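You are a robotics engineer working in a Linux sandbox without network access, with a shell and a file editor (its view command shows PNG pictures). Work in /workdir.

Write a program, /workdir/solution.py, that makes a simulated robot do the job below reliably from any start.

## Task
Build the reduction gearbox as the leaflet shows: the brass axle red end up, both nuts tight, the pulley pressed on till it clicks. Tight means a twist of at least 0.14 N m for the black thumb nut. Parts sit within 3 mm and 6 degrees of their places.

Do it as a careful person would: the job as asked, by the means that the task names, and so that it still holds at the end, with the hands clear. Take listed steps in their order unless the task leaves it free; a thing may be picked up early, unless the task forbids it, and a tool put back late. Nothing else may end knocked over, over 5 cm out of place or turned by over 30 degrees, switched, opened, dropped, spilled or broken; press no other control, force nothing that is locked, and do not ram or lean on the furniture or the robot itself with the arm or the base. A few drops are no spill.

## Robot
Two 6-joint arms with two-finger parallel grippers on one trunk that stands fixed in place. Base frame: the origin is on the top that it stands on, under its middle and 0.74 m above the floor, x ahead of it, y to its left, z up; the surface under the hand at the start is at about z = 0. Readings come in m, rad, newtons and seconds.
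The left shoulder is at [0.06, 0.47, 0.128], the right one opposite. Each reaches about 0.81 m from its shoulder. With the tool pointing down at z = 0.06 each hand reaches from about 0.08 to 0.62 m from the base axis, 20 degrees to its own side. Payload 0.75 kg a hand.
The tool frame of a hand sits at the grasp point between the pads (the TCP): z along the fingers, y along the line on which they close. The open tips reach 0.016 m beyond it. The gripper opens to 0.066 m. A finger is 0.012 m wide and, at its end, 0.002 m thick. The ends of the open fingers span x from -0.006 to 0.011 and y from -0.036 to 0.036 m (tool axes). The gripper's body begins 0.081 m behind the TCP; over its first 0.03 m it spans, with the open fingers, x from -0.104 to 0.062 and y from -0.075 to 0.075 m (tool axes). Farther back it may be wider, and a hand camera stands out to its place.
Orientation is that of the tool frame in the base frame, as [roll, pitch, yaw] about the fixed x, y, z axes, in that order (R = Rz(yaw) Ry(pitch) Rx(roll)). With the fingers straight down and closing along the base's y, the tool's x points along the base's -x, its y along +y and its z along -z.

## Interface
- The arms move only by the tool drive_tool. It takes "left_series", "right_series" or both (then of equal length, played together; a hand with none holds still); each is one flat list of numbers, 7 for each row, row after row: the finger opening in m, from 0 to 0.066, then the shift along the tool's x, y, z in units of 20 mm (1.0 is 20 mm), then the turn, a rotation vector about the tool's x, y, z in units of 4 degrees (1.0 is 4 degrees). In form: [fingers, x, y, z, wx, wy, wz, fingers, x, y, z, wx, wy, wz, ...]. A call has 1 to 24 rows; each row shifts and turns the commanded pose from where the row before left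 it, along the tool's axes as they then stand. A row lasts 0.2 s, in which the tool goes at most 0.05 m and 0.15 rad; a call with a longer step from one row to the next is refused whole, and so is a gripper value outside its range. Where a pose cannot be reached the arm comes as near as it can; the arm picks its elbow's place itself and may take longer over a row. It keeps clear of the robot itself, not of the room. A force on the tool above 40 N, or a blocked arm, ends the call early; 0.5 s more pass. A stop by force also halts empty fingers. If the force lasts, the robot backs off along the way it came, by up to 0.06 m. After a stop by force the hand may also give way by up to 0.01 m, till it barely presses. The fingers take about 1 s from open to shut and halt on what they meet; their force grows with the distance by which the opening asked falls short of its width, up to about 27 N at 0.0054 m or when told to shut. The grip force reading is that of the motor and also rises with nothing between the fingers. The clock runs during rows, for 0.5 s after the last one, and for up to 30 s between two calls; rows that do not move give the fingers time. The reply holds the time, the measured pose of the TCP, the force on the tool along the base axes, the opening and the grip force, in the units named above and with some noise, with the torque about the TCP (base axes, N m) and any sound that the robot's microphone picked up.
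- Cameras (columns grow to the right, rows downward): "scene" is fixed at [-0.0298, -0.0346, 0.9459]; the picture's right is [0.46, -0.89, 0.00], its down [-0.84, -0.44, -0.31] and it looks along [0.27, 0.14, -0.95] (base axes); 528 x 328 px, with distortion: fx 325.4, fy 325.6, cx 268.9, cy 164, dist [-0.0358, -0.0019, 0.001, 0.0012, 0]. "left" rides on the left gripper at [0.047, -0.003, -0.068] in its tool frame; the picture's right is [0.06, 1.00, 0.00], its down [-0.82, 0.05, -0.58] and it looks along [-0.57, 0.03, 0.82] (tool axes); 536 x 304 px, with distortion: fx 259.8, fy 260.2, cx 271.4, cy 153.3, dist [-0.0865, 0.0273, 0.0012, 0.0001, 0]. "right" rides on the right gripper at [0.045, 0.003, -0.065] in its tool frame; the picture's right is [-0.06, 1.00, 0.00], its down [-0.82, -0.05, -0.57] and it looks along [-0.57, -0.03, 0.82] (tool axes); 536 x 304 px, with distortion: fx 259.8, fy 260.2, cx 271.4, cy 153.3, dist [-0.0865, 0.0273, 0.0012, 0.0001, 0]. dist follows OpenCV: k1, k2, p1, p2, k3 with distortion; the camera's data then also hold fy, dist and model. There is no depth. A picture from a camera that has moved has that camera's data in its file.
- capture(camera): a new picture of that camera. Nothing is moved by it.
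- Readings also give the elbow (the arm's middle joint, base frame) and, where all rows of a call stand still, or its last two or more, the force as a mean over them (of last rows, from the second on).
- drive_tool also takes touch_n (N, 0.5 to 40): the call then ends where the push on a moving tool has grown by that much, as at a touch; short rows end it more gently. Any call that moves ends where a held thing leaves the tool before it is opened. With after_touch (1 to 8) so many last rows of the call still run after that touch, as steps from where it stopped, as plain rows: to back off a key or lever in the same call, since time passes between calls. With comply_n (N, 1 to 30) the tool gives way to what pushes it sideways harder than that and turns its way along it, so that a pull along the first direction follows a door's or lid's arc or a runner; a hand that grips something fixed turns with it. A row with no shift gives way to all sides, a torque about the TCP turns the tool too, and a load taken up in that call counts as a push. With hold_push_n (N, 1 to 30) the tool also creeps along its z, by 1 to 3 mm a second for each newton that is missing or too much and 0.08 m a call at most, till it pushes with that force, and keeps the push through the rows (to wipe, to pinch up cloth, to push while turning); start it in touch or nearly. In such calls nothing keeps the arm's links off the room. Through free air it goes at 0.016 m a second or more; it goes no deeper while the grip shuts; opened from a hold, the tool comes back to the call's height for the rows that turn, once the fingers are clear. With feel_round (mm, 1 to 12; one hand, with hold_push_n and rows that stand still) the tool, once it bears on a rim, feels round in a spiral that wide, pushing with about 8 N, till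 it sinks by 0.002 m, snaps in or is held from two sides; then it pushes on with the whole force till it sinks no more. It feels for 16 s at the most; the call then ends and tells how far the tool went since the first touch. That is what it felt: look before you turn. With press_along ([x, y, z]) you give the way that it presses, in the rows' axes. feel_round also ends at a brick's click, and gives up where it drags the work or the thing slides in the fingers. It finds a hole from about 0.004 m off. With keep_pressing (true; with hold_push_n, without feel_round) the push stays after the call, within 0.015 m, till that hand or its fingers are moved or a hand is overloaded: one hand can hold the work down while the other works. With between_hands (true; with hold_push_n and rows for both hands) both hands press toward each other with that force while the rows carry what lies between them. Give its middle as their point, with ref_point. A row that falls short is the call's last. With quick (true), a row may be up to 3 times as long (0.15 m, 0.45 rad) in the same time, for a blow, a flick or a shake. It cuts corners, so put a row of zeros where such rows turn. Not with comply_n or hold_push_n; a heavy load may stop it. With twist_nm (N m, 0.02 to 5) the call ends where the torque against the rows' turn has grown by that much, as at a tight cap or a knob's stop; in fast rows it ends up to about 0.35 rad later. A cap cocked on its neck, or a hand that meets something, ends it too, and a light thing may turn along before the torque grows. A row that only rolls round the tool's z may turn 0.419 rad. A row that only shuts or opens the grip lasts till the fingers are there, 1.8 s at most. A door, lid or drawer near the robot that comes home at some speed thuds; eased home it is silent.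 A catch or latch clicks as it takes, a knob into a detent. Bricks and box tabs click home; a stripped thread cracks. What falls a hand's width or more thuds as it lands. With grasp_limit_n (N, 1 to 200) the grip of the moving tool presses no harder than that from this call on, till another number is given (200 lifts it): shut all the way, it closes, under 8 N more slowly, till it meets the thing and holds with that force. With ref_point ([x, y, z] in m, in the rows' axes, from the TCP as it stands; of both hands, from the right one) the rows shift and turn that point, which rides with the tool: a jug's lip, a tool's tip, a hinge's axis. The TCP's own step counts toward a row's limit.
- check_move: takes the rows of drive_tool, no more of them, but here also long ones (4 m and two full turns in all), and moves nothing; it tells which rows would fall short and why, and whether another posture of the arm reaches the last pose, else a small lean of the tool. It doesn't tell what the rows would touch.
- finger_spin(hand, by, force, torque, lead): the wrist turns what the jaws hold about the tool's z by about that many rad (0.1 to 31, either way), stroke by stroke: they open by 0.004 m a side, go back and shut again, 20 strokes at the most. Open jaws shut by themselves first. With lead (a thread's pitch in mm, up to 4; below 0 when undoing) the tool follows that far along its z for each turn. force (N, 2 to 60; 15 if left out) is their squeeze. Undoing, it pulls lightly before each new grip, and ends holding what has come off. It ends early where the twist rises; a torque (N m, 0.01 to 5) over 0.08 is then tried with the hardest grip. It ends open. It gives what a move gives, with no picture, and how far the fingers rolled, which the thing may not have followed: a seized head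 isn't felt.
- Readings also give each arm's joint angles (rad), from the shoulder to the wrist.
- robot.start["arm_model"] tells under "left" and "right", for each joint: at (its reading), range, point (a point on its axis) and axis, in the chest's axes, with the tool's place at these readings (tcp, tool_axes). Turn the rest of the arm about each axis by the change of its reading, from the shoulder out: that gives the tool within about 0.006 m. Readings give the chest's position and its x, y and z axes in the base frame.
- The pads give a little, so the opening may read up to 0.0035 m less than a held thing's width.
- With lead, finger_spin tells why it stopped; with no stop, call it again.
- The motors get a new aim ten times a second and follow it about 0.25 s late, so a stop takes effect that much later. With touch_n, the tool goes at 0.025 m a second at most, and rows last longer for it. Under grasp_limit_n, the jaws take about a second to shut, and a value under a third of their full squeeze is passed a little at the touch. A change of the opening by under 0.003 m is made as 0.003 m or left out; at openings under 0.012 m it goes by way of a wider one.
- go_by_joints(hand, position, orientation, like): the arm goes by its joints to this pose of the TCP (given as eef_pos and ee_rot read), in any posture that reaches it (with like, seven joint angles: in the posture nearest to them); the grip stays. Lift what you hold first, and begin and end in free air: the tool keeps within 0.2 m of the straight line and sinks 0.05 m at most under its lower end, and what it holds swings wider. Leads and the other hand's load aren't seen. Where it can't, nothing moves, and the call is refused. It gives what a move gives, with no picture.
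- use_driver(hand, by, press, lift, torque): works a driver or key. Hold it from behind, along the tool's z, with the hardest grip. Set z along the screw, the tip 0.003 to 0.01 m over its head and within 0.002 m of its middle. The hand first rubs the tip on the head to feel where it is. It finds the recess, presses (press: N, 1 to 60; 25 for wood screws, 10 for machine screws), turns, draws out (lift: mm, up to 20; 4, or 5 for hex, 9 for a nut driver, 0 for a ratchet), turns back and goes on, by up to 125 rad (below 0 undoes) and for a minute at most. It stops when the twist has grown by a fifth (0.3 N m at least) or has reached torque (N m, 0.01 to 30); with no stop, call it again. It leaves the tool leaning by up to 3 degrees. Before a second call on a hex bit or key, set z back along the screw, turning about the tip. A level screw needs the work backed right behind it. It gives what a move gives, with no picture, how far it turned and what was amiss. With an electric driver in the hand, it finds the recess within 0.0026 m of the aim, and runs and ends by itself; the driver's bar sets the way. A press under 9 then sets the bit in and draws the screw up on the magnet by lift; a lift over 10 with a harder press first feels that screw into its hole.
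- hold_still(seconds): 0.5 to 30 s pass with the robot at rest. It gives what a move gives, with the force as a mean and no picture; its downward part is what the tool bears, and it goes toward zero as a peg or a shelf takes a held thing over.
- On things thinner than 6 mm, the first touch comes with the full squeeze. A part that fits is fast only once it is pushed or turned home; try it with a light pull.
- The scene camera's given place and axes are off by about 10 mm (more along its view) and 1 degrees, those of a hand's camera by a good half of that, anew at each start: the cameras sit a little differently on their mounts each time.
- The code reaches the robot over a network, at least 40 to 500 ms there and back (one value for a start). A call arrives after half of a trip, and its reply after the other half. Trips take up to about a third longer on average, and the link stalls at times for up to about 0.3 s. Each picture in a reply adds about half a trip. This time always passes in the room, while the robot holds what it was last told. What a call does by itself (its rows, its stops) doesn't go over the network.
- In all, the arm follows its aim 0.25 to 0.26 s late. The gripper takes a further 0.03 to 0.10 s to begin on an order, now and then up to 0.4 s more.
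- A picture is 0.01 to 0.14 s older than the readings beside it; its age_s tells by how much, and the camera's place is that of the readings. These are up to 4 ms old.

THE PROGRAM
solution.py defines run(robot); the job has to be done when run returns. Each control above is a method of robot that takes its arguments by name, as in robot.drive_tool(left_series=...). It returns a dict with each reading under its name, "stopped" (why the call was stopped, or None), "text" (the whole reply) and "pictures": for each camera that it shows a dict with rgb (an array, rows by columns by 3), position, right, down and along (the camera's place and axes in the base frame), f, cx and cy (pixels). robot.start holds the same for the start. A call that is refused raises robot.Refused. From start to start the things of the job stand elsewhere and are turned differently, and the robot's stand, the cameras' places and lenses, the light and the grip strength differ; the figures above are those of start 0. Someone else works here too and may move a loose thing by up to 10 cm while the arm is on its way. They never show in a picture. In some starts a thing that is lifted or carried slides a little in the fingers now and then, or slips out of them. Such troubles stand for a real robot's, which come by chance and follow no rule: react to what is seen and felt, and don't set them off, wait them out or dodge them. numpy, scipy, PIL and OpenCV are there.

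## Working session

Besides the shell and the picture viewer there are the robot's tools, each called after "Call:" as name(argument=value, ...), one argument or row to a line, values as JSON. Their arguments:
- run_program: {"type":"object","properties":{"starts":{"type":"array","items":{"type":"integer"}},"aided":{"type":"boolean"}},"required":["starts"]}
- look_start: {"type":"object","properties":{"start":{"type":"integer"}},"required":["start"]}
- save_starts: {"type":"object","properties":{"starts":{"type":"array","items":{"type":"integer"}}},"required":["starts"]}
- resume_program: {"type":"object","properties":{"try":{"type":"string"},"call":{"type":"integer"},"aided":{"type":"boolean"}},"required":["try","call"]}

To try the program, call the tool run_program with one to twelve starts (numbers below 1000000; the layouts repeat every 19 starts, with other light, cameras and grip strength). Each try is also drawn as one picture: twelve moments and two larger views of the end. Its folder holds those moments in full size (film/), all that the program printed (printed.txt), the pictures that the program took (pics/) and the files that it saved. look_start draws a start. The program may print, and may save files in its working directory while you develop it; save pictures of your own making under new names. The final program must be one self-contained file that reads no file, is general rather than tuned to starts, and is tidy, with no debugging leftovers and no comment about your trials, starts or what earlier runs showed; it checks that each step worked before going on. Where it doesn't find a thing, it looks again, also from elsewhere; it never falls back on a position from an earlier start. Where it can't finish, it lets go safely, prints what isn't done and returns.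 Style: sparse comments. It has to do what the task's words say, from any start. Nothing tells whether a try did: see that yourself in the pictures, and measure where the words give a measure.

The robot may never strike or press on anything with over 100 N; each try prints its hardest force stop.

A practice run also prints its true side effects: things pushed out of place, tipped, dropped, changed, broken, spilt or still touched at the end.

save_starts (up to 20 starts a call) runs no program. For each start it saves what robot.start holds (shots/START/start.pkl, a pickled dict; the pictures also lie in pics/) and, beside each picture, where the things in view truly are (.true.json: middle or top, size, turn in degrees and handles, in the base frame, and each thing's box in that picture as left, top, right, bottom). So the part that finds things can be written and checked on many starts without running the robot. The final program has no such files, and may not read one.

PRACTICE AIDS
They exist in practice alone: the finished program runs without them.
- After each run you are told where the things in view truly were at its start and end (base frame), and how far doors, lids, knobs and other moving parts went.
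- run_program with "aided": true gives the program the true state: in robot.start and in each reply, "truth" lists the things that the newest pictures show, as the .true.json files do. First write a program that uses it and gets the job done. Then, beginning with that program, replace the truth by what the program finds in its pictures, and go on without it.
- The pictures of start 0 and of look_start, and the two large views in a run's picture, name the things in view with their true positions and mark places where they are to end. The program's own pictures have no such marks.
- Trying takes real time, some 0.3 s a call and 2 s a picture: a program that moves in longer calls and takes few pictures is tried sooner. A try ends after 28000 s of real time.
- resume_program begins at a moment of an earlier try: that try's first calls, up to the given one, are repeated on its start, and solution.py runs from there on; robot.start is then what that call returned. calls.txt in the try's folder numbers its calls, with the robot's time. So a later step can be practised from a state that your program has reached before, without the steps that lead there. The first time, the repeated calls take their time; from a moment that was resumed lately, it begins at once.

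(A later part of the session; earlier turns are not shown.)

```bash
cd /workdir && cat src/a_geo.py src/b_shapes.py src/e_calib.py src/f_world.py
```

```text
"""Builds the reduction gearbox of the leaflet. Lengths are in mm, angles in rad."""
import itertools
from contextlib import suppress
from functools import cached_property, lru_cache
from math import acos, asin, atan2, cos, hypot, pi, radians, sin
from typing import NamedTuple

import cv2
import numpy as np
from numpy.linalg import norm
from scipy.spatial import ConvexHull
from scipy.spatial.transform import Rotation

UP = np.array([0., 0., 1.])


class Trouble(Exception):
    """Something that did not work, and may be tried again."""


class Impasse(Exception):
    """Something that ends the job."""


# ---------------------------------------------------------------- geometry

def rot(*vector):
    return cv2.Rodrigues(np.array(vector, float))[0]


def rotvec(R):
    return Rotation.from_matrix(R).as_rotvec()


def frame(R=np.eye(3), p=(0, 0, 0)):
    M = np.eye(4)
    M[:3, :3], M[:3, 3] = R, p
    return M


def shift(*p):
    return frame(p=p)


def flat(x, y, yaw=0., z=0.):
    return frame(rot(0, 0, yaw), (x, y, z))


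def inv(M):
    return frame(M[:3, :3].T, -M[:3, :3].T @ M[:3, 3])


def apply(M, points):
    return np.asarray(points, float) @ M[:3, :3].T + M[:3, 3]


def twist(x):
    return frame(rot(*x[3:]), x[:3])


def untwist(M):
    return np.r_[M[:3, 3], rotvec(M[:3, :3])]


def skew(p):
    return np.array([[0, -p[2], p[1]], [p[2], 0, -p[0]], [-p[1], p[0], 0]])


def adjoint(M):
    A = np.zeros((6, 6))
    A[:3, :3] = A[3:, 3:] = M[:3, :3]
    A[:3, 3:] = skew(M[:3, 3]) @ M[:3, :3]
    return A


def wrap(angle, period=2 * pi):
    return (angle + period / 2) % period - period / 2


def heading(M):
    return atan2(M[1, 0] - M[0, 1], M[0, 0] + M[1, 1])


def tool_down(yaw, lean=0.):
    """Fingers down; the hand camera looks toward yaw, and lean swings the tips that way."""
    return rot(0, 0, yaw) @ rot(0, pi - lean, 0)


def grid(*axes):
    return np.stack(np.meshgrid(*axes, indexing='ij'), -1).reshape(-1, len(axes)).astype(float)



# ---------------------------------------------------------------- shapes

def circle(x, r, z):
    n = max(12, int(2.2 * r))
    a = (np.arange(n) + 0.5) * 2 * pi / n
    return np.c_[x + r * np.cos(a), r * np.sin(a), np.full(n, z), -np.sin(a), np.cos(a), np.zeros(n)]


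def segment(a, b, step=4.):
    a, b = np.array(a, float), np.array(b, float)
    n = max(2, int(norm(b - a) / step))
    t = (np.arange(n)[:, None] + 0.5) / n
    return np.c_[a + t * (b - a), np.tile((b - a) / norm(b - a), (n, 1))]


def tooth_edges(count, z):
    pitch, edges = 2 * pi / count, []
    for side in (-1, 1):
        tip, root = (rot(0, 0, side * half * pitch) @ [0.6 * (count + out), 0, z]
                     for half, out in ((0.12, 2), (0.34, -2)))
        edges.append(np.r_[(tip + root) / 2, (tip - root) / norm(tip - root)])
    edges.append([0.6 * (count + 2) - 0.15, 0, z, 0, 1, 0])
    pairs = np.reshape(edges, (-1, 3))
    return np.vstack([(pairs @ rot(0, 0, -k * pitch)).reshape(-1, 6) for k in range(count)])


class Shape:
    """Upright solids along the x axis, with the origin in the middle of the foot.

    rounds and cores: (x, radius, bottom, top), with and without clean edges; blocks: (half length,
    half width, bottom, top); rings: (x, radius, height); teeth: (count, bottom, top); paint:
    (colour, x, radius or half sizes, height).
    """

    def __init__(self, rounds=(), cores=(), blocks=(), rings=(), teeth=None, paint=()):
        self.rounds, self.blocks, self.rings, self.teeth, self.paint = rounds, blocks, rings, teeth, paint
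        self.cores = [*cores] + ([(0, 0.6 * teeth[0] - 0.5, *teeth[1:])] if teeth else [])
        self.solids = [*rounds, *self.cores]
        self.height = max(solid[3] for solid in [*self.solids, *blocks])
        self.round = not blocks
        self.radius = max([solid[1] for solid in self.solids] + [block[0] for block in blocks])
        edges = [circle(*ring) for ring in rings] + [circle(x, r, z) for x, r, *ends in rounds for z in ends]
        for length, width, *ends in blocks:
            for side, z in itertools.product((-1, 1), ends):
                edges += [segment((5 - length, side * width, z), (length - 5, side * width, z), 6),
                          segment((side * length, 5 - width, z), (side * length, width - 5, z))]
        self.fixed = np.vstack(edges + [np.zeros((0, 6))])
        self.lumps = [np.vstack([circle(x, r, z)[:, :3] for z in ends]) for x, r, *ends in self.solids]
        self.lumps += [grid(np.linspace(-length, length, 17), [-width, width], ends) for length, width, *ends in blocks]
        self.points, self.rest = np.vstack([*self.lumps, np.zeros(3)]), np.eye(4)
        if teeth:
            self.fine = tooth_edges(teeth[0], teeth[2])
            self.blurred = np.vstack([circle(0, 0.6 * teeth[0] + 0.3, z) for z in teeth[1:]])

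    def carrying(self, part, x, z):
        """This shape with another one standing on it."""
        def moved(rows, across):
            return [(row[0] + across, row[1], *(height + z for height in row[2:])) for row in rows]

        cores = moved(part.cores, x)
        if part.teeth:
            cores.append((x, 0.6 * part.teeth[0] + 1.5, z + part.teeth[1], z + part.teeth[2]))
        return Shape([*self.rounds, *moved(part.rounds, x)], self.cores + cores, [*self.blocks, *moved(part.blocks, 0)],
                     [*self.rings, *moved(part.rings, x)], paint=self.paint[:1])

    def edges(self, eye, fine=True):
        """Rows of point and direction, for the edges that can be seen from eye."""
        edges = [self.fixed]
        if self.teeth:
            edges.append(self.fine if fine and norm(eye) < TEETH_RANGE else self.blurred)
        for x, r, bottom, top in self.rounds:
            bearing = atan2(eye[1], eye[0] - x)
            half = acos(min(1, r / max(hypot(eye[0] - x, eye[1]), 1e-6)))
            if half > 0.5 and top - bottom > 4:
                for a in (bearing - half, bearing + half):
                    foot = x + r * cos(a), r * sin(a)
                    edges.append(segment((*foot, bottom + 1), (*foot, top - 1), 2.5))
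        edges = np.vstack(edges)
        return edges[~self.hides(edges[:, :3], eye)]

    def hides(self, points, eye, slack=0.3):
        way = eye - points
        way[abs(way) < 1e-9] = 1e-9
        hidden = np.zeros(len(points), bool)
        for x, r, bottom, top in self.solids:
            out = points[:, :2] - [x, 0]
            a, b = (way[:, :2] ** 2).sum(1), (out * way[:, :2]).sum(1)
            root = np.sqrt(np.maximum(b * b - a * ((out ** 2).sum(1) - (r - slack) ** 2), 0))
            levels = (np.array([[bottom + slack], [top - slack]]) - points[:, 2]) / way[:, 2]
            hidden |= (np.maximum((-b - root) / a, levels.min(0)).clip(0)
                       < np.minimum((root - b) / a, levels.max(0)).clip(None, 1))
        for length, width, bottom, top in self.blocks:
            low = (np.array([-length, -width, bottom]) + slack - points) / way
            high = (np.array([length, width, top]) - slack - points) / way
            hidden |= np.minimum(low, high).max(1).clip(0) < np.maximum(low, high).min(1).clip(None, 1)
        return hidden

    def distance(self, points):
        x, y, z = points.T
        sides = [(np.hypot(x - at, y) - r, bottom, top) for at, r, bottom, top in self.solids]
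        sides += [(np.maximum(abs(x) - length, abs(y) - width), bottom, top)
                  for length, width, bottom, top in self.blocks]
        return np.min([np.maximum(side, np.maximum(bottom - z, z - top)) for side, bottom, top in sides], 0)


class Tipped:
    """A round part that lies on its side with its top toward +x, or upside down; rest is its upright frame."""

    def __init__(self, upright, paint, upside_down=False):
        self.upright, self.paint, self.round = upright, paint, upside_down
        if upside_down:
            self.rest = frame(rot(pi, 0, 0), (0, 0, upright.height))
            self.radius, self.height, self.teeth = upright.radius, upright.height, upright.teeth
        else:
            self.rest = frame(rot(0, pi / 2, 0), (-upright.height / 2, 0, upright.radius))
            self.radius, self.height, self.teeth = max(upright.radius, upright.height / 2), 2 * upright.radius, None
        self.lumps = [apply(self.rest, lump) for lump in upright.lumps]
        self.points = apply(self.rest, upright.points)

    def edges(self, eye):
        edges = self.upright.edges(apply(inv(self.rest), eye), self.round)
        return np.c_[apply(self.rest, edges[:, :3]), edges[:, 3:] @ self.rest[:3, :3].T]

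    def hides(self, points, eye, slack=0.3):
        return self.upright.hides(apply(inv(self.rest), points), apply(inv(self.rest), eye), slack)

    def distance(self, points):
        return self.upright.distance(apply(inv(self.rest), points))


TEETH_RANGE = 190.
POCKET, FIRST, MIDDLE, OUTPUT, POSTS = -55., -25., 7.4, 42.2, (-84., 84.)
BUSHES = FIRST, MIDDLE, OUTPUT
SLOTS = {-38.: 'steel axle', 0.: 'steel axle', 38.: 'brass axle'}
SHAPES = {
    'bed': Shape(blocks=[(97.85, 31.95, 0.5, 21.9)],
                 rounds=[(x, 7.42, 22, 33.7) for x in BUSHES] + [(x, 6.35, 22, 66.5) for x in POSTS]
                 + [(x, 2.73, 66.5, 79.7) for x in POSTS],
                 rings=[(POCKET, 12.2, 22), (OUTPUT, 12, 22)] + [(x, 3.95, 34) for x in BUSHES],
                 paint=[('blue', 0, (98, 32), 19), ('red', OUTPUT, 12, 22)]),
    'bridge plate': Shape(blocks=[(95.9, 11.9, 0, 6)],
                          rings=[(x, 3.4, 6) for x in BUSHES + POSTS] + [(OUTPUT, 9, 6)],
                          paint=[('pale', 0, (96, 12), 6), ('red', OUTPUT, 9, 6)]),
    'rack': Shape(blocks=[(56, 13, 0, 3.8)], rounds=[(x, 7.9, 3.8, 17.5) for x in SLOTS],
                  rings=[(x, 3, 4.8) for x in (-19, 19)],
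                  paint=[('dark', 0, (56, 13), 4), ('red', 38, 3.5, 65)]),
    'motor': Shape(rounds=[(0, 11.65, 1, 27.8)], teeth=(14, 28, 36.2), paint=[('brass', 0, 9, 35)]),
    'steel axle': Shape(rounds=[(0, 2.87, 1, 52.85)], rings=[(0, 1.96, 54.1)]),
    'brass axle': Shape(rounds=[(0, 2.87, 1, 64.85)], rings=[(0, 1.96, 66.1)]),
    'long collar': Shape(rounds=[(0, 6.42, 0.3, 17.7)], rings=[(0, 3.15, 17.45)], paint=[('black', 0, 7.5, 9)]),
    'short collar': Shape(rounds=[(0, 6.38, 0.4, 8.65)], rings=[(0, 3.15, 8.4)], paint=[('orange', 0, 7, 5)]),
    'white gear': Shape(teeth=(36, 0, 6), cores=[(0, 8.5, 6, 16)], rings=[(0, 3.17, 16)],
                        paint=[('pale', 0, 21, 6), ('dark', 0, 5, 14)]),
    'yellow gear': Shape(teeth=(40, 0, 6), cores=[(0, 8.5, 6, 16)], rings=[(0, 3.17, 16)],
                         paint=[('yellow', 0, 24, 5)]),
    'green gear': Shape(teeth=(44, 0, 6), rounds=[(0, 8, 6, 14)], rings=[(0, 3.17, 14)],
                        paint=[('green', 0, 26.5, 5)]),
    'thumb nut': Shape(rounds=[(0, 10.85, 3, 11.9)], rings=[(0, 3, 11.9)], paint=[('black', 0, 11.5, 6)]),
    'pulley': Shape(rounds=[(0, 17, 0.7, 14)], paint=[('red', 0, 17.5, 8)]),
}
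SHAPES.update({'lying ' + kind: Tipped(SHAPES[kind], paint) for kind, paint in {
    'motor': [('odd', -4, (14, 11), 14), ('brass', 14, 6, 14)],
    'steel axle': [('odd', 0, (27, 3.5), 3)],
    'brass axle': [('odd', 0, (33, 3.5), 3), ('red', 28, 4, 3)],
    'long collar': [('black', 0, (9, 6.5), 7)],
    'short collar': [('orange', 0, (5, 6.5), 7)],
    'thumb nut': [('black', 0, (6, 11), 11)],
    'pulley': [('red', 0, (8, 17), 17)]}.items()})


class Thing:
    """Something on the table. Its form is its kind, with a word in front where it does not stand upright."""

    def __init__(self, kind, pose):
        self.kind = self.form = kind
        self.pose = self.home = pose
        self.shape, self.lost = SHAPES[kind], False

    def shaped(self, form):
        return self.shape if form == self.form else SHAPES[form]

    def become(self, form, pose):
        self.shape, self.form, self.pose, self.lost = self.shaped(form), form, pose, False

    @property
    def lying(self):
        return self.form != self.kind

    def covers(self, pose):
        """Whether the middle of pose lies within this thing's outline, on the same level."""
        return self.shape.distance(apply(inv(self.pose) @ pose, [[0, 0, 3.5]]))[0] < 3


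# ---------------------------------------------------------------- calibration

def calibrate(sightings, rounds=6):
    """Least squares for the arms' errors and the things' places, from (view, thing, fit) triples."""
    views, things = (list(dict.fromkeys(s[k] for s in sightings)) for k in (0, 1))
    arms = list(dict.fromkeys(view.arm for view in views))
    index, total, n = {}, 0, len(ERROR_PRIOR)
    for items, size in ((arms, n + 6), (views, 6), (things, 3)):
        for item in items:
            index[item], total = np.arange(total, total + size), total + size
    wobbles = {view: np.zeros(6) for view in views}
    floor = spread_of(0.2, 0.2, 0.4, 0.5, 0.5, 0.1)
    for turn in range(rounds):
        H, g = np.eye(total) * 1e-6, np.zeros(total)

        def add(columns, J, weight, miss):
            H[np.ix_(columns, columns)] += J.T @ weight @ J
            g[columns] += J.T @ weight @ miss

        for arm in arms:
            add(index[arm][:n], np.eye(n), np.diag(ERROR_PRIOR ** -2), arm.errors)
            add(index[arm][n:], np.eye(6), np.linalg.inv(OFFSET_PRIOR), untwist(arm.offset))
        for view in views:
            weight, miss = np.linalg.inv(view.arm.wobble(view.q)), wobbles[view]
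            add(index[view], np.eye(6), weight / (1 + miss @ weight @ miss / 30), miss)
        for view, thing, fit in sightings:
            arm = view.arm
            tool = arm.pose(view.q)
            camera = twist(wobbles[view]) @ tool @ arm.mount
            pose, weight = thing.pose, np.linalg.solve(np.eye(6) + fit.information @ floor, fit.information)
            if thing.shape.round:
                pose = frame(rot(0, 0, heading(camera @ fit.relative)), pose[:3, 3])
                weight = weight - np.outer(weight[5], weight[5]) / (weight[5, 5] + 1e-6)
            miss = untwist(inv(camera @ fit.relative) @ pose) - fit.pull
            by_camera = np.hstack([arm.jacobian(arm.links(view.q), np.zeros(3)) @ arm.error_terms(view.q),
                                   adjoint(tool), np.eye(6)])
            by_thing = adjoint(inv(pose) @ thing.pose)[:, [0, 1, 5]]
            tolerance = 20 * 10 ** max(0, 3 - turn)
            add(np.r_[index[arm], index[view], index[thing]], np.hstack([-adjoint(inv(pose)) @ by_camera, by_thing]),
                weight / (1 + miss @ weight @ miss / tolerance), miss)
        step = -np.linalg.solve(H, g)
        for arm in arms:
            arm.errors = arm.errors + step[index[arm][:n]]
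            arm.offset = arm.offset @ twist(step[index[arm][n:]])
        for view in views:
            wobbles[view] += step[index[view]]
        for thing in things:
            x, y, yaw = step[index[thing]]
            thing.pose = thing.pose @ flat(x, y, 0 if thing.shape.round else yaw)
    return wobbles


# ---------------------------------------------------------------- the table

# Survey poses round a shoulder: radius, degrees toward the other arm, degrees of lean.
SURVEY = [(150, -10, -18), (205, 35, -27), (205, 80, -27), (300, 85, -10), (300, 57, -10), (300, 28, -10),
          (300, 0, -10), (420, 15, 0), (450, 35, 0), (500, 52, 5), (470, 68, 0)]
LOOSE = {'rack': 1, 'green gear': 1, 'yellow gear': 1, 'pulley': 1, 'white gear': 1, 'thumb nut': 2, 'short collar': 1,
         'long collar': 1, 'motor': 1}
REST_HEIGHT, BED_HEIGHT = 12., 22.
ON_TABLE = spread_of(4, 4, 0.1, 0.1, 0.1, 4)


def own_axes(spread, pose, axes=np.eye(4)):
    """A twist's covariance, given along axes, in the frame of pose."""
    A = adjoint(inv(pose) @ axes)
    return A @ spread @ A.T


def level(pose, floor):
    return flat(*pose[:2, 3], heading(pose), floor)


def apart(a, b):
    return norm(a[:2, 3] - b[:2, 3])


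def sight(view, shape, floor=0., doubt=1., others=(), most=3):
    """Likely places of a shape in a picture, the best first, as (merit, fit).

    doubt tells how many times worse than a calibrated one the camera's pose is known.
    """
    found = []
    proposals = view.proposals(shape, floor, view.eye + 200 * view.camera[:3, 2], 300, most, others)
    if shape.radius > 40 and len(shape.paint) == 1:
        proposals += [(colour, pose @ flat(0, 0, pi)) for colour, pose in proposals]
    for colour, pose in proposals:
        if view.outline(shape, pose, others)[1] < (0.7 if shape.round else 0.35):
            continue
        spread = ON_TABLE + own_axes(spread_of(1.5, 1.5, 1.5, 0.3, 0.3, 0.3), pose, view.camera) * doubt ** 2
        fit = view.match(shape, pose, (5, 5, 0), spread, others)
        if not shape.round:
            fit = view.fit(shape, pose, spread, others, fit.pose, (8, 6, 4, 3, 2, 1.5) if doubt > 2 else (3, 2, 1.5))
        if fit.seen > (0.8 if shape.round else 0.4):
            found.append((fit.support * min(1., 0.5 + 0.7 * colour), fit))
    return sorted(found, key=lambda pair: -pair[0])


def gather(views, kind, floor, doubt, least, taken=()):
    """Groups the sightings of a kind by place. Gives (thing, sightings), the best attested first."""
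    groups, tolerance = [], 10 * doubt
    found = [(merit, view, fit) for view in views for merit, fit in sight(view, SHAPES[kind], floor, doubt)]
    for merit, view, fit in sorted(found, key=lambda item: -item[0]):
        pose = level(fit.pose, floor)
        if merit < least or any(thing.covers(pose) for thing in taken):
            continue
        for group in groups:
            thing = group[1]
            if apart(thing.pose, pose) < tolerance and (thing.shape.round or abs(heading(inv(pose) @ thing.pose)) < 0.3):
                break
        else:
            group = [0., Thing(kind, pose), []]
            groups.append(group)
        group[0] += (merit - least + 0.05) * fit.seen
        group[2].append((view, group[1], fit))
    return [group[1:] for group in sorted(groups, key=lambda group: -group[0])]


# ---------------------------------------------------------------- planning

@lru_cache(None)
def hand_points(gap):
    """Points on the fingers, and on the gripper's body with its camera."""
    levels = np.arange(TIP, -70, -6.)
    back, front, thick = (np.interp(-levels, [-TIP, 20, 45, 70], values)
                          for values in ([-4, -15, -24, -30], [10, 16, 27, 30], [2, 20, 33, 40]))
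    fingers = np.vstack([np.c_[back + (front - back) * u, side * (gap / 2 + thick * v), levels] for side in (-1, 1)
                         for u, v in ((0, 0), (1, 0), (0, .5), (1, .5), (0, 1), (.5, 1), (1, 1))])
    wide = 42 + gap / 2
    body = np.vstack([grid(np.linspace(-104, 62, 12), [-25, 0, 25], [-81, -111, -150]),
                      grid([-30, 0, 30], np.linspace(-wide, wide, 9), [-81, -111]),
                      grid([64], [-21, 0, 21], [-56]), grid([80], [-21, 21], [-75])])
    return fingers, body


TIP = 18.
TRUNK = Shape(cores=[(0, 52, 0, 110), (0, 18, 0, 900)])
ARM_FOOT = Shape(cores=[(0, 95, 0, 20), (0, 55, 0, 170)])
REST = Shape(blocks=[(62, 13, 0, REST_HEIGHT)])


class Room:
    """What is known of the things round the robot."""

    def __init__(self, arms):
        self.things, self.mishaps = [], []
        self.fixtures = [(TRUNK, np.eye(4))] + [(ARM_FOOT, flat(*arm.shoulder[:2])) for arm in arms]
        self.leaflet, self.wall = np.inf, max(arm.shoulder[1] for arm in arms) + 25

    def furnish(self, bridge):
        """The bridge's rest, the leaflet behind it and the wall on the left keep their places to one another."""
        self.fixtures.append((REST, level(bridge.pose, 0)))
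        self.leaflet, self.wall = bridge.pose[0, 3] + 75, max(self.wall, bridge.pose[1, 3] + 545)

    def all(self, kind):
        return [thing for thing in self.things if thing.kind == kind]

    def known(self, *but):
        return [thing for thing in self.things if thing not in but and not thing.lost]

    def near(self, thing):
        return [other for other in self.known(thing) if apart(other.pose, thing.pose) < 160 + other.shape.radius]

    def clearance(self, points, but=(), fixtures_only=False):
        centre = points.mean(0)
        spread = norm(points - centre, axis=1).max() + 40
        solids = self.fixtures + [(thing.shape, thing.pose) for thing in self.known(*but) if not fixtures_only]
        return min([40.] + [shape.distance(apply(inv(pose), points)).min() for shape, pose in solids
                            if norm(pose[:2, 3] - centre[:2]) < spread + shape.radius
                            and points[:, 2].min() < pose[2, 3] + shape.height + 40])

    def strain(self, arm, T):
        """How awkward a pose is for the arm's joints; infinite where it is out of reach."""
        q = arm.joints(T)
        if q[2] < 0.5 or q[2] > 2.7 or abs(q[3]) > 1.2 or q[4] < 0.4 or (np.minimum(q - arm.low, arm.high - q) < 0.1).any():
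            return np.inf
        return ((max(0, 1.15 - q[2]) / 0.35) ** 2 + 0.4 * q[3] ** 2 + 0.03 * q[5] ** 2 + max(0, q[4] - 1.9) * 5
                + arm.cramped(T))

    def risk(self, arm, T, gap, but=()):
        """How near the hand comes to things; infinite where it would touch."""
        fingers, body = (apply(T, points) for points in hand_points(gap))
        _, _, joints = arm.chain(arm.joints(T))
        forearm = np.linspace(joints[2], joints[3], 12)
        margins = np.array([self.clearance(fingers, but) - 1, min(self.clearance(body, but), body[:, 2].min()) - 4,
                            self.clearance(forearm, but, True) - 36, self.wall - joints[2, 1]])
        if margins.min() < 0:
            return np.inf
        points = np.vstack([fingers, body])
        beyond = (points[:, 0] - self.leaflet - 0.45 * points[:, 2])[points[:, 2] < 280].max(initial=-99)
        return 3 * max(0, 1 - margins[0] / 8) ** 2 + 3 * max(0, 1 - margins[1] / 25) ** 2 + (max(0, beyond + 10) / 15) ** 2

    def best_pose(self, arm, poses, gap, but=(), rises=(0.,)):
        """The cheapest of (cost, pose) pairs that the arm reaches freely, also when raised by rises.

        A pose like one at which something went wrong costs more.
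        """
        poses = [(cost + 2 * sum(apart(T, M) < 30 and np.trace(T[:3, :3].T @ M[:3, :3]) > 2.95 for M in self.mishaps), T)
                 for cost, T in poses]
        rated = [(cost + max(self.strain(arm, shift(0, 0, rise) @ T) for rise in (rises[0], rises[-1])), T)
                 for cost, T in poses]
        best = np.inf, None
        for cost, T in sorted(rated, key=lambda pair: pair[0]):
            if cost >= best[0]:
                break
            cost += max(self.risk(arm, shift(0, 0, rise) @ T, gap, but) for rise in rises)
            if cost < best[0] and (not arm.cramped(T) or arm.admits(T)):
                best = cost, T
        return best
```

```bash
cd /workdir && cat src/c_vision.py; cat dev/log.py; cat build.sh
```

```text
# ---------------------------------------------------------------- pictures

SIGHT = 460.
# Corners of a finger in the tool's frame; y counts outward from its pad.
FINGER = np.array([[8.4, 0.25, 19.1], [-1.5, 0, 17.7], [15.6, 19.8, -20], [-15.3, 3.9, -20],
                   [22.5, 36, -50], [-26, 7, -50], [27, 5.5, -47], [-20, 45, -68], [15, 50, -68]])
FINGER_FACES = ConvexHull(FINGER).equations


def finger_corners(gap, side):
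    return (FINGER + [0, gap / 2, 0]) * [1, side, 1]


class Fingers:
    """The fingers' sharp edges, which show where the camera sits on the hand."""
    radius = 1000.

    def __init__(self, gap):
        edges = []
        for side in (-1, 1):
            near, far, outer, inner = finger_corners(gap, side)[:4]
            for a, b, start, end in ((near, outer, .04, .75), (far, inner, .04, .9), (near, far, .15, .85)):
                edges.append(segment(a + (b - a) * start, a + (b - a) * end, 1.2))
        self.fixed = np.vstack(edges)

    def edges(self, eye):
        return self.fixed


class Fit(NamedTuple):
    """A shape found in a picture. The last three tell what the picture alone says, in the camera's frame."""
    pose: np.ndarray
    spread: np.ndarray
    support: float
    seen: float
    relative: np.ndarray
    information: np.ndarray
    pull: np.ndarray


def spread_of(*sigmas):
    """Covariance of a twist, from three spreads in mm and three in degrees."""
    return np.diag(np.r_[sigmas[:3], np.radians(sigmas[3:])] ** 2)


@lru_cache(None)
def paint_kernels(size, yaw, step):
    """Averaging kernels over a patch of paint and over a band round it."""
    n = int((norm(size) + 10) / step)
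    points = grid(*[np.arange(-n, n + 1) * step] * 2) @ rot(0, 0, yaw)[:2, :2]
    out = (abs(points) - size).max(1) if np.ndim(size) else norm(points, axis=1) - size
    return [(mask / mask.sum()).astype(np.float32).reshape(2 * n + 1, -1) for mask in (out < 0, abs(out - 5) < 3)]


class View:
    """A picture of a hand's camera."""

    def __init__(self, picture, arm):
        self.arm, self.gap = arm, arm.gap
        self.q = arm.solve(camera_pose(picture) @ inv(arm.told_mount))
        self.focal = np.array([picture['f'], picture['fy']])
        self.centre = np.array([picture['cx'], picture['cy']])
        self.lens = picture['dist']
        self.rgb = picture['rgb']
        self.size = np.array(self.rgb.shape[1::-1])
        self.prepare()

    def prepare(self):
        """Takes up the arm's present calibration."""
        self.tool = self.arm.pose(self.q)
        self.camera = self.tool @ self.arm.mount
        self.eye = self.camera[:3, 3]
        self.free = np.ones(self.rgb.shape[:2], np.uint8)
        for side in (-1, 1):
            corners = apply(inv(self.arm.mount), finger_corners(self.gap, side))
            outline = np.vstack([segment(a, b, 2)[:, :3] for a, b in itertools.combinations(corners, 2)] + [corners])
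            hull = cv2.convexHull(self.project(outline[outline[:, 2] > 3]).round().astype(np.int32))
            cv2.fillConvexPoly(self.free, hull, 0)
        self.free = cv2.erode(self.free, np.ones((5, 5), np.uint8), borderValue=0)

    @cached_property
    def image(self):
        return cv2.GaussianBlur(self.rgb.astype(np.float32) / 255, (0, 0), 0.6)

    @cached_property
    def slopes(self):
        root = np.sqrt(self.image + 0.05)
        u, v = (cv2.Sobel(root, cv2.CV_32F, *order, scale=0.25) for order in ((1, 0), (0, 1)))
        return np.dstack([(u * u).sum(2), (u * v).sum(2), (v * v).sum(2)])

    @cached_property
    def colours(self):
        """For each colour's name, a map that is about 1 higher on that colour than around it."""
        hue, strength, value = cv2.split(cv2.cvtColor(self.image, cv2.COLOR_RGB2HSV))
        hue = (hue + 60) % 360 - 60

        def tint(low, high, least):
            return (np.minimum(hue - low, high - hue) / 4).clip(0, 1) * ((strength - least) / 0.12).clip(0, 1)

        blue = np.log((self.image[..., 2] + 0.05) / (self.image[..., 1] + 0.05))
        blue = (blue - np.percentile(blue[self.free > 0], 30) - 0.04) / 0.06
        dark, pale = -np.log(value + 0.03), np.log(self.image.min(2).clip(0.35))
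        odd = abs(np.log((self.image + 0.05) / (cv2.medianBlur(self.rgb, 25) / np.float32(255) + 0.05))).max(2)
        odd = cv2.morphologyEx(odd, cv2.MORPH_CLOSE, cv2.getStructuringElement(cv2.MORPH_ELLIPSE, (7, 7)))
        return {'odd': (odd / 0.2).clip(0, 1), 'red': tint(-15, 16, 0.3), 'orange': tint(13, 40, 0.3),
                'yellow': tint(34, 60, 0.4), 'green': tint(110, 152, 0.24), 'blue': blue.clip(0, 1) * (value > 0.2),
                'brass': np.maximum(tint(30, 80, 0.1), (value - 0.93) / 0.06),
                'black': 1.3 * dark, 'dark': 2.5 * dark, 'pale': 3 * pale}

    def project(self, points):
        """Pixels of points in the camera's frame."""
        depth = np.maximum(points[..., 2], 1e-3)
        x, y = points[..., 0] / depth, points[..., 1] / depth
        k1, k2, p1, p2, k3 = self.lens
        r2 = np.minimum(x * x + y * y, 2.5)
        gain = 1 + r2 * (k1 + r2 * (k2 + r2 * k3))
        pixels = np.stack([x * gain + 2 * p1 * x * y + p2 * (r2 + 2 * x * x),
                           y * gain + 2 * p2 * x * y + p1 * (r2 + 2 * y * y)], -1)
        return (pixels * self.focal + self.centre).clip(-3000, 3000)

    @staticmethod
    def sample(image, pixels):
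        return cv2.remap(image, pixels.astype(np.float32), None, cv2.INTER_LINEAR)

    def shows(self, points, others=()):
        """Which of these points of the room are in plain view."""
        pixels = self.project(apply(inv(self.camera), points))
        shown = ((pixels > 2) & (pixels < self.size - 3)).all(1)
        for side in (-1, 1):
            eye, ends = (apply(inv(self.tool), p) * [1, side, 1] - [0, self.gap / 2, 0] for p in (self.eye, points))
            slopes = (ends - eye) @ FINGER_FACES[:, :3].T + 1e-12
            meets = (0.7 - FINGER_FACES @ [*eye, 1]) / slopes
            shown &= np.where(slopes < 0, meets, 0).max(1) > np.where(slopes > 0, meets, 1).min(1)
        for thing in others:
            local = inv(thing.pose)
            shown &= ~thing.shape.hides(apply(local, points), apply(local, self.eye), -0.4)
        return shown

    def outline(self, shape, pose, others):
        """A shape's edges in plain view, and their share of those that face the camera."""
        edges = shape.edges(apply(inv(pose), self.eye))
        if others is None:
            return edges, 1.
        shown = self.shows(apply(pose, edges[:, :3]), others)
        return edges[shown], shown.mean()

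    def place_edges(self, edges, relative):
        pixels = self.project(apply(relative, edges[:, :3]))
        along = self.project(apply(relative, edges[:, :3] + 0.1 * edges[:, 3:])) - pixels
        along /= norm(along, axis=1, keepdims=True) + 1e-9
        return pixels, along, along[:, ::-1] * [-1, 1]

    def search(self, shape, pose, reach, step, others=(), turns=(0,), plenty=0.06, axes=None):
        """The pose within reach, along its own or other axes, where the shape's edges match the picture's best."""
        offsets = step * grid(*(range(-n, n + 1) for n in np.round(np.divide(reach, step)).astype(int)))
        blur = 0.35 * step * self.focal[0] / max(norm(pose[:3, 3] - self.eye), 60)
        image = cv2.GaussianBlur(self.slopes, (0, 0), blur) * hypot(1, blur)
        shifts = offsets @ (pose if axes is None else axes)[:3, :3].T
        best = -1, pose
        for turned in (pose @ flat(0, 0, turn) for turn in turns):
            edges = self.outline(shape, turned, others)[0]
            if len(edges) < 6:
                continue
            relative = inv(self.camera) @ turned
            u, v = self.place_edges(edges, relative)[2].T
            points = apply(relative, edges[:, :3]) + (shifts @ self.camera[:3, :3])[:, None]
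            slopes = self.sample(image, self.project(points))
            across = (slopes * np.c_[u * u, 2 * u * v, v * v]).sum(2).clip(0)
            along = (slopes[..., 0] + slopes[..., 2] - across).clip(0)
            contrast = (np.sqrt(across) - np.sqrt(along)).clip(0)
            scores = (contrast / (contrast + plenty)).mean(1)
            if scores.max() > best[0]:
                best = scores.max(), shift(*shifts[scores.argmax()]) @ turned
        return best[1]

    def nearest_edges(self, edges, relative, reach):
        """For each edge point: the picture's edge near it, the normal, its weight and its bright side."""
        pixels, along, normals = self.place_edges(edges, relative)
        steps = np.arange(-reach - 1, reach + 1.1, 0.5)
        line = pixels[:, None] + steps[:, None] * normals[:, None]
        profile = sum(self.sample(self.image, line + k * along[:, None]) for k in (-0.8, 0, 0.8)) / 3
        change, steps = profile[:, 2:] - profile[:, :-2], steps[1:-1]
        slope = norm(change, axis=2)
        peaks = (slope[:, 1:-1] >= slope[:, 2:]) & (slope[:, 1:-1] > slope[:, :-2])
        merit = peaks * np.sqrt(slope[:, 1:-1]) * np.exp(-0.5 * (steps[1:-1] / reach) ** 2)
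        i, j = np.arange(len(edges)), merit.argmax(1) + 1
        a, b, c = slope[i, j - 1], slope[i, j], slope[i, j + 1]
        offset = (steps[j] + 0.25 * (a - c) / np.minimum(a - 2 * b + c, -1e-9)).clip(-reach, reach)
        weights = ((b / np.sqrt(profile[i, j].mean(1) + 0.05) - 0.016) / 0.06).clip(0, 1) * peaks.any(1)
        return pixels + offset[:, None] * normals, normals, weights, np.sign(change[i, j].sum(1))

    def fit(self, shape, pose, spread, others=(), start=None, reaches=(3, 2, 1.5)):
        """Moves a shape that is expected at pose till its edges lie on the picture's.

        Bright areas may bleed over their edges, and the shape may seem a little wider or slimmer.
        """
        prior = np.diag(np.r_[np.zeros(6), 0.2 ** -2, (0.1 / shape.radius) ** -2])
        prior[:6, :6] = np.linalg.inv(spread)
        expected, relative = (inv(self.camera) @ M for M in (pose, pose if start is None else start))
        slack = np.zeros(2)
        for reach in reaches:
            edges, seen = self.outline(shape, self.camera @ relative, others)
            if len(edges) < 6:
                return Fit(pose, spread, 0., 0., expected, np.zeros((6, 6)), np.zeros(6))
            found, normals, weights, bright = self.nearest_edges(edges, relative, reach)
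            for _ in range(3):
                points = apply(relative, edges[:, :3])
                gain = normals * self.focal / points[:, 2:]
                gain = np.c_[gain, -(gain * points[:, :2]).sum(1) / points[:, 2]] @ relative[:3, :3]
                J = np.c_[gain, np.cross(edges[:, :3], gain), bright, (gain * edges[:, :3])[:, :2].sum(1)]
                miss = ((self.project(points) - found) * normals).sum(1) + J[:, 6:] @ slack
                trust = weights / (1 + (miss / (0.3 * reach)) ** 2) / 0.4 ** 2 * min(1, 60 / len(edges))
                H, g = J.T @ (J * trust[:, None]), J.T @ (trust * miss)
                step = -np.linalg.solve(H + prior, g + prior @ np.r_[untwist(inv(expected) @ relative), slack])
                relative, slack = relative @ twist(step[:6]), slack + step[6:]
        support = np.mean(np.sqrt(weights) * np.exp(-0.5 * (miss / 0.7) ** 2))
        information = H[:6, :6] - H[:6, 6:] @ np.linalg.solve((H + prior)[6:, 6:], H[6:, :6])
        pull = -np.linalg.solve(information + 0.01 * prior[:6, :6], (g + H @ step)[:6])
        return Fit(self.camera @ relative, np.linalg.inv(information + prior[:6, :6]), support, seen,
                   relative, information, pull)

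    def uncovered(self, things, floor):
        """Mask of the pixels that show neither the fingers nor what stands of these things above floor."""
        mask = np.ones_like(self.free)
        for thing in things:
            for lump in thing.shape.lumps:
                lump = apply(thing.pose, lump)
                points = apply(inv(self.camera), lump)
                points = points[points[:, 2] > 10]
                if len(points) and lump[:, 2].max() > floor + 2:
                    cv2.fillConvexPoly(mask, cv2.convexHull(self.project(points).round().astype(np.int32)), 0)
        return self.free & cv2.erode(mask, np.ones((5, 5), np.uint8))

    def contrast(self, colour, size, ground, step, yaws, mask):
        """For each yaw, a map over ground of how much a patch of that size stands out in that colour."""
        points = apply(inv(self.camera), ground)
        pixels = self.project(points)
        free = self.sample(mask, pixels) * (points[..., 2] > 20) * ((points ** 2).sum(2) < SIGHT ** 2)
        layer = np.dstack([self.sample(self.colours[colour], pixels) * free, free]).astype(np.float32)
        for yaw in yaws:
            inside, around = (cv2.filter2D(layer, -1, kernel, borderType=cv2.BORDER_CONSTANT)
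                              for kernel in paint_kernels(size, yaw, step))
            contrast = inside[..., 0] / (inside[..., 1] + 0.01) - around[..., 0] / (around[..., 1] + 0.01)
            yield np.where((inside[..., 1] > 0.6) & (around[..., 1] > 0.4) & (contrast > 0.1), contrast.clip(0, 1), -9)

    def proposals(self, shape, floor, centre, reach, most, others):
        """Poses on a level floor, near centre, where the picture has the shape's colours."""
        step = 2.5 if shape.radius < 40 else 4.
        axis = np.arange(-reach - shape.radius - 8, reach + shape.radius + 8, step, np.float32)
        ground = grid(axis + centre[0], axis + centre[1], [floor]).reshape(len(axis), len(axis), 3)
        yaws = [0.] if shape.round else np.radians(np.arange(0, 360, 7.5))
        scores = np.zeros((len(yaws), len(axis), len(axis)), np.float32)
        mask = self.uncovered(others, floor)
        for colour, x, size, z in reversed(shape.paint):
            maps = list(self.contrast(colour, size, ground + z * UP, step, yaws[:24 if np.ndim(size) else 1], mask))
            if x:
                maps = [cv2.dilate(maps[0], np.ones((3, 3), np.uint8))]
            for score, yaw, contrast in zip(scores, yaws, itertools.cycle(maps)):
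                score += np.roll(contrast, (-round(x * cos(yaw) / step), -round(x * sin(yaw) / step)), (0, 1))
            if scores.max() < 0:
                return []
        best, found = scores.max(0) / len(shape.paint), []
        while len(found) < most and best.max() > 0.25:
            i, j = np.unravel_index(best.argmax(), best.shape)
            found.append((best[i, j], flat(*ground[i, j, :2], yaws[scores[:, i, j].argmax()], floor)))
            best[np.hypot.outer(axis - axis[i], axis - axis[j]) < shape.radius + 6] = 0
        return found

    def match(self, shape, pose, reach, spread, others=()):
        """Searches near pose, within reach along its axes, and then fits."""
        small = shape.radius < 40
        turns = [0] if shape.round else np.linspace(-1, 1, 9 if small else 3) * min(5, max(reach)) / shape.radius
        if shape.teeth and norm(pose[:3, 3] - self.eye) < TEETH_RANGE:
            turns = np.arange(5) / 5 * 2 * pi / shape.teeth[0]
        step = max(0.5, max(reach) / 7, np.prod(np.add(reach, 0.25)) ** (1 / 3) / 6)
        start = self.search(shape, pose, reach, step, others, turns)
        if small:
            pose = frame(start[:3, :3], pose[:3, 3])
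        return self.fit(shape, pose, spread, others, start)

    def fit_mount(self):
        """Finds where the camera truly sits, from the fingers in the picture."""
        fingers, start = Fingers(self.gap), self.tool
        for reach, step in (((20, 16, 24), 2), ((3, 3, 5), 0.5)):
            start = self.search(fingers, start, reach, step, None, plenty=0.5)
        fit = self.fit(fingers, self.tool, spread_of(8, 8, 10, 0.5, 0.5, 0.5), None, start)
        return inv(fit.relative), fit

import pickle as _pk, time as _tm, os as _os
np.set_printoptions(suppress=True,linewidth=250,precision=1)
_LOG=[None,0]
def sounds(arm):
    return [l for l in arm.reply['text'].split('\n') if l and not l.startswith(('left','right','chest','clock','stops so'))] or ''
def trace(*a,view=None,fits=()):
    tag=f'[{_LOG[0].n}]' if _LOG[0] else ''
    print(tag,*[f'{x:.2f}' if isinstance(x,(float,np.floating)) else x for x in a],flush=True)
    if view is not None and _LOG[0]:
        im=cv2.resize(view.rgb,None,fx=2,fy=2,interpolation=cv2.INTER_CUBIC) if getattr(view,'im',None) is None else view.im
        for shape,pose,others in fits:
            e=view.outline(shape,pose,others)[0]
            for u in view.project(apply(inv(view.camera)@pose,e[:,:3])): cv2.circle(im,(int((u[0]+.5)*2),int((u[1]+.5)*2)),1,(255,0,255),-1)
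        view.im=im; cv2.imwrite(f'v{_LOG[0].n:04d}.jpg',im[:,:,::-1])
class Logged:
    def __init__(self, robot):
        self._r=robot; self.start=robot.start; self.Refused=robot.Refused; self.last_truth=[]
        self._f=open('log.pkl','wb'); self.n=0; self.t0=_tm.time(); _LOG[0]=self
        self._put('start',{},robot.start,0)
    def _put(self,name,k,r,dt):
        q=dict(r)
        if q.get('pictures'):
            self.last_truth=q.get('truth') or []
            q['pictures']={c:dict(p,rgb=None,png=cv2.imencode('.png',p['rgb'])[1].tobytes()) for c,p in q['pictures'].items()}
        _pk.dump((name,k,q,dt),self._f); self._f.flush()
    def __getattr__(self,name):
        def call(**k):
            if _tm.time()-self.t0>LIMIT: raise SystemExit('dev time limit')
            t=_tm.time(); r=getattr(self._r,name)(**k); self.n+=1
            self._put(name,k,r,_tm.time()-t); return r
        return call

_NAMES={'gearbox bed':'bed','pinion motor':'motor','short steel axle':'steel axle','long output axle':'brass axle','white nylon gear':'white gear','yellow nylon gear':'yellow gear','green nylon gear':'green gear','black thumb nut':'thumb nut','output pulley':'pulley'}
def true_of(kind,pose):
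    c=[t for t in _LOG[0].last_truth if _NAMES.get(t['name'],t['name'])==kind]
    if not c: return None
    t=min(c,key=lambda t:norm(np.array(t['centre'][:2])*1000-pose[:2,3]))
    return f"{[round(1000*v) for v in t['centre'][:2]]} foot {t['foot_top_z'][0]*1000:.0f} tilt {t['tilt']}"
class _P(_pk.Pickler):
    def persistent_id(s,o):
        if isinstance(o,Logged): return ('robot',)
        if isinstance(o,type) and globals().get(o.__name__) is o and o.__module__==__name__: return ('cls',o.__name__)
        if isinstance(o,View): return ('view',[v is o for v in _JOB[0].views].index(True))
        if isinstance(o,(Shape,Tipped)):
            for k,v in SHAPES.items():
                if v is o: return ('shape',k)
            for k,v in globals().items():
                if v is o: return ('cls',k)
class _U(_pk.Unpickler):
    def persistent_load(s,p): return None if p[0]=='view' else _LOG[0] if p[0]=='robot' else SHAPES[p[1]] if p[0]=='shape' else globals()[p[1]]
def sample(tag,view,kind,pose,others):
    with open('samples.pkl','ab') as f: _pk.dump((_LOG[0].n,tag,kind,pose,[(t.kind,t.pose) for t in others]),f)
def checkpoint(job,tag,**k):
    job.ck=dict(k,tag=tag); _JOB[0]=job
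    if not _os.path.exists('views.pkl'):
        _pk.dump([dict(side=v.arm.side,png=cv2.imencode('.png',v.rgb)[1],**{n:getattr(v,n) for n in ('gap','q','focal','centre','lens','size')}) for v in job.views],open('views.pkl','wb'))
    with open(f'ck_{_LOG[0].n:04d}_{tag}.pkl','wb') as f: _P(f).dump(job)
_JOB=[None]
def restore_views(job,folder):
    job.views=[]
    for d in _pk.load(open(folder+'/views.pkl','rb')):
        v=View.__new__(View); v.__dict__.update(d); v.rgb=cv2.imdecode(d['png'],1); v.arm=[a for a in job.arms if a.side==d['side']][0]; v.prepare(); job.views.append(v)
LIMIT,RESUME=5400,None
def run(robot):
    robot=Logged(robot)
    if RESUME:
        import glob
        robot.n=RESUME[1]
        job=_U(open(sorted(glob.glob(f'/workdir/runs/{RESUME[0]}/ck_{RESUME[1]:04d}_*.pkl'))[-1],'rb')).load()
        restore_views(job,f'/workdir/runs/{RESUME[0]}')
    else:
        job=Job(robot); job.survey()
    try: main(job)
    except (Trouble,Impasse) as e: trace('GAVE UP',e); job.withdraw()
    finally: print('.'*1500)
def main(job):
    job.build(); job.withdraw(); trace('ALL DONE', job.arm.reply['clock'], _tm.time()-_LOG[0].t0)
#!/bin/bash
# build.sh final | build.sh [try call [extra.py]]
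cd /workdir
if [ "$1" = final ]; then cat src/*.py | grep -v '# dev$' > solution.py
else cat src/*.py dev/log.py $3 > solution.py; [ -n "$2" ] && echo "RESUME=('$1',$2)" >> solution.py; fi
python -m py_compile solution.py && wc -l solution.py
```

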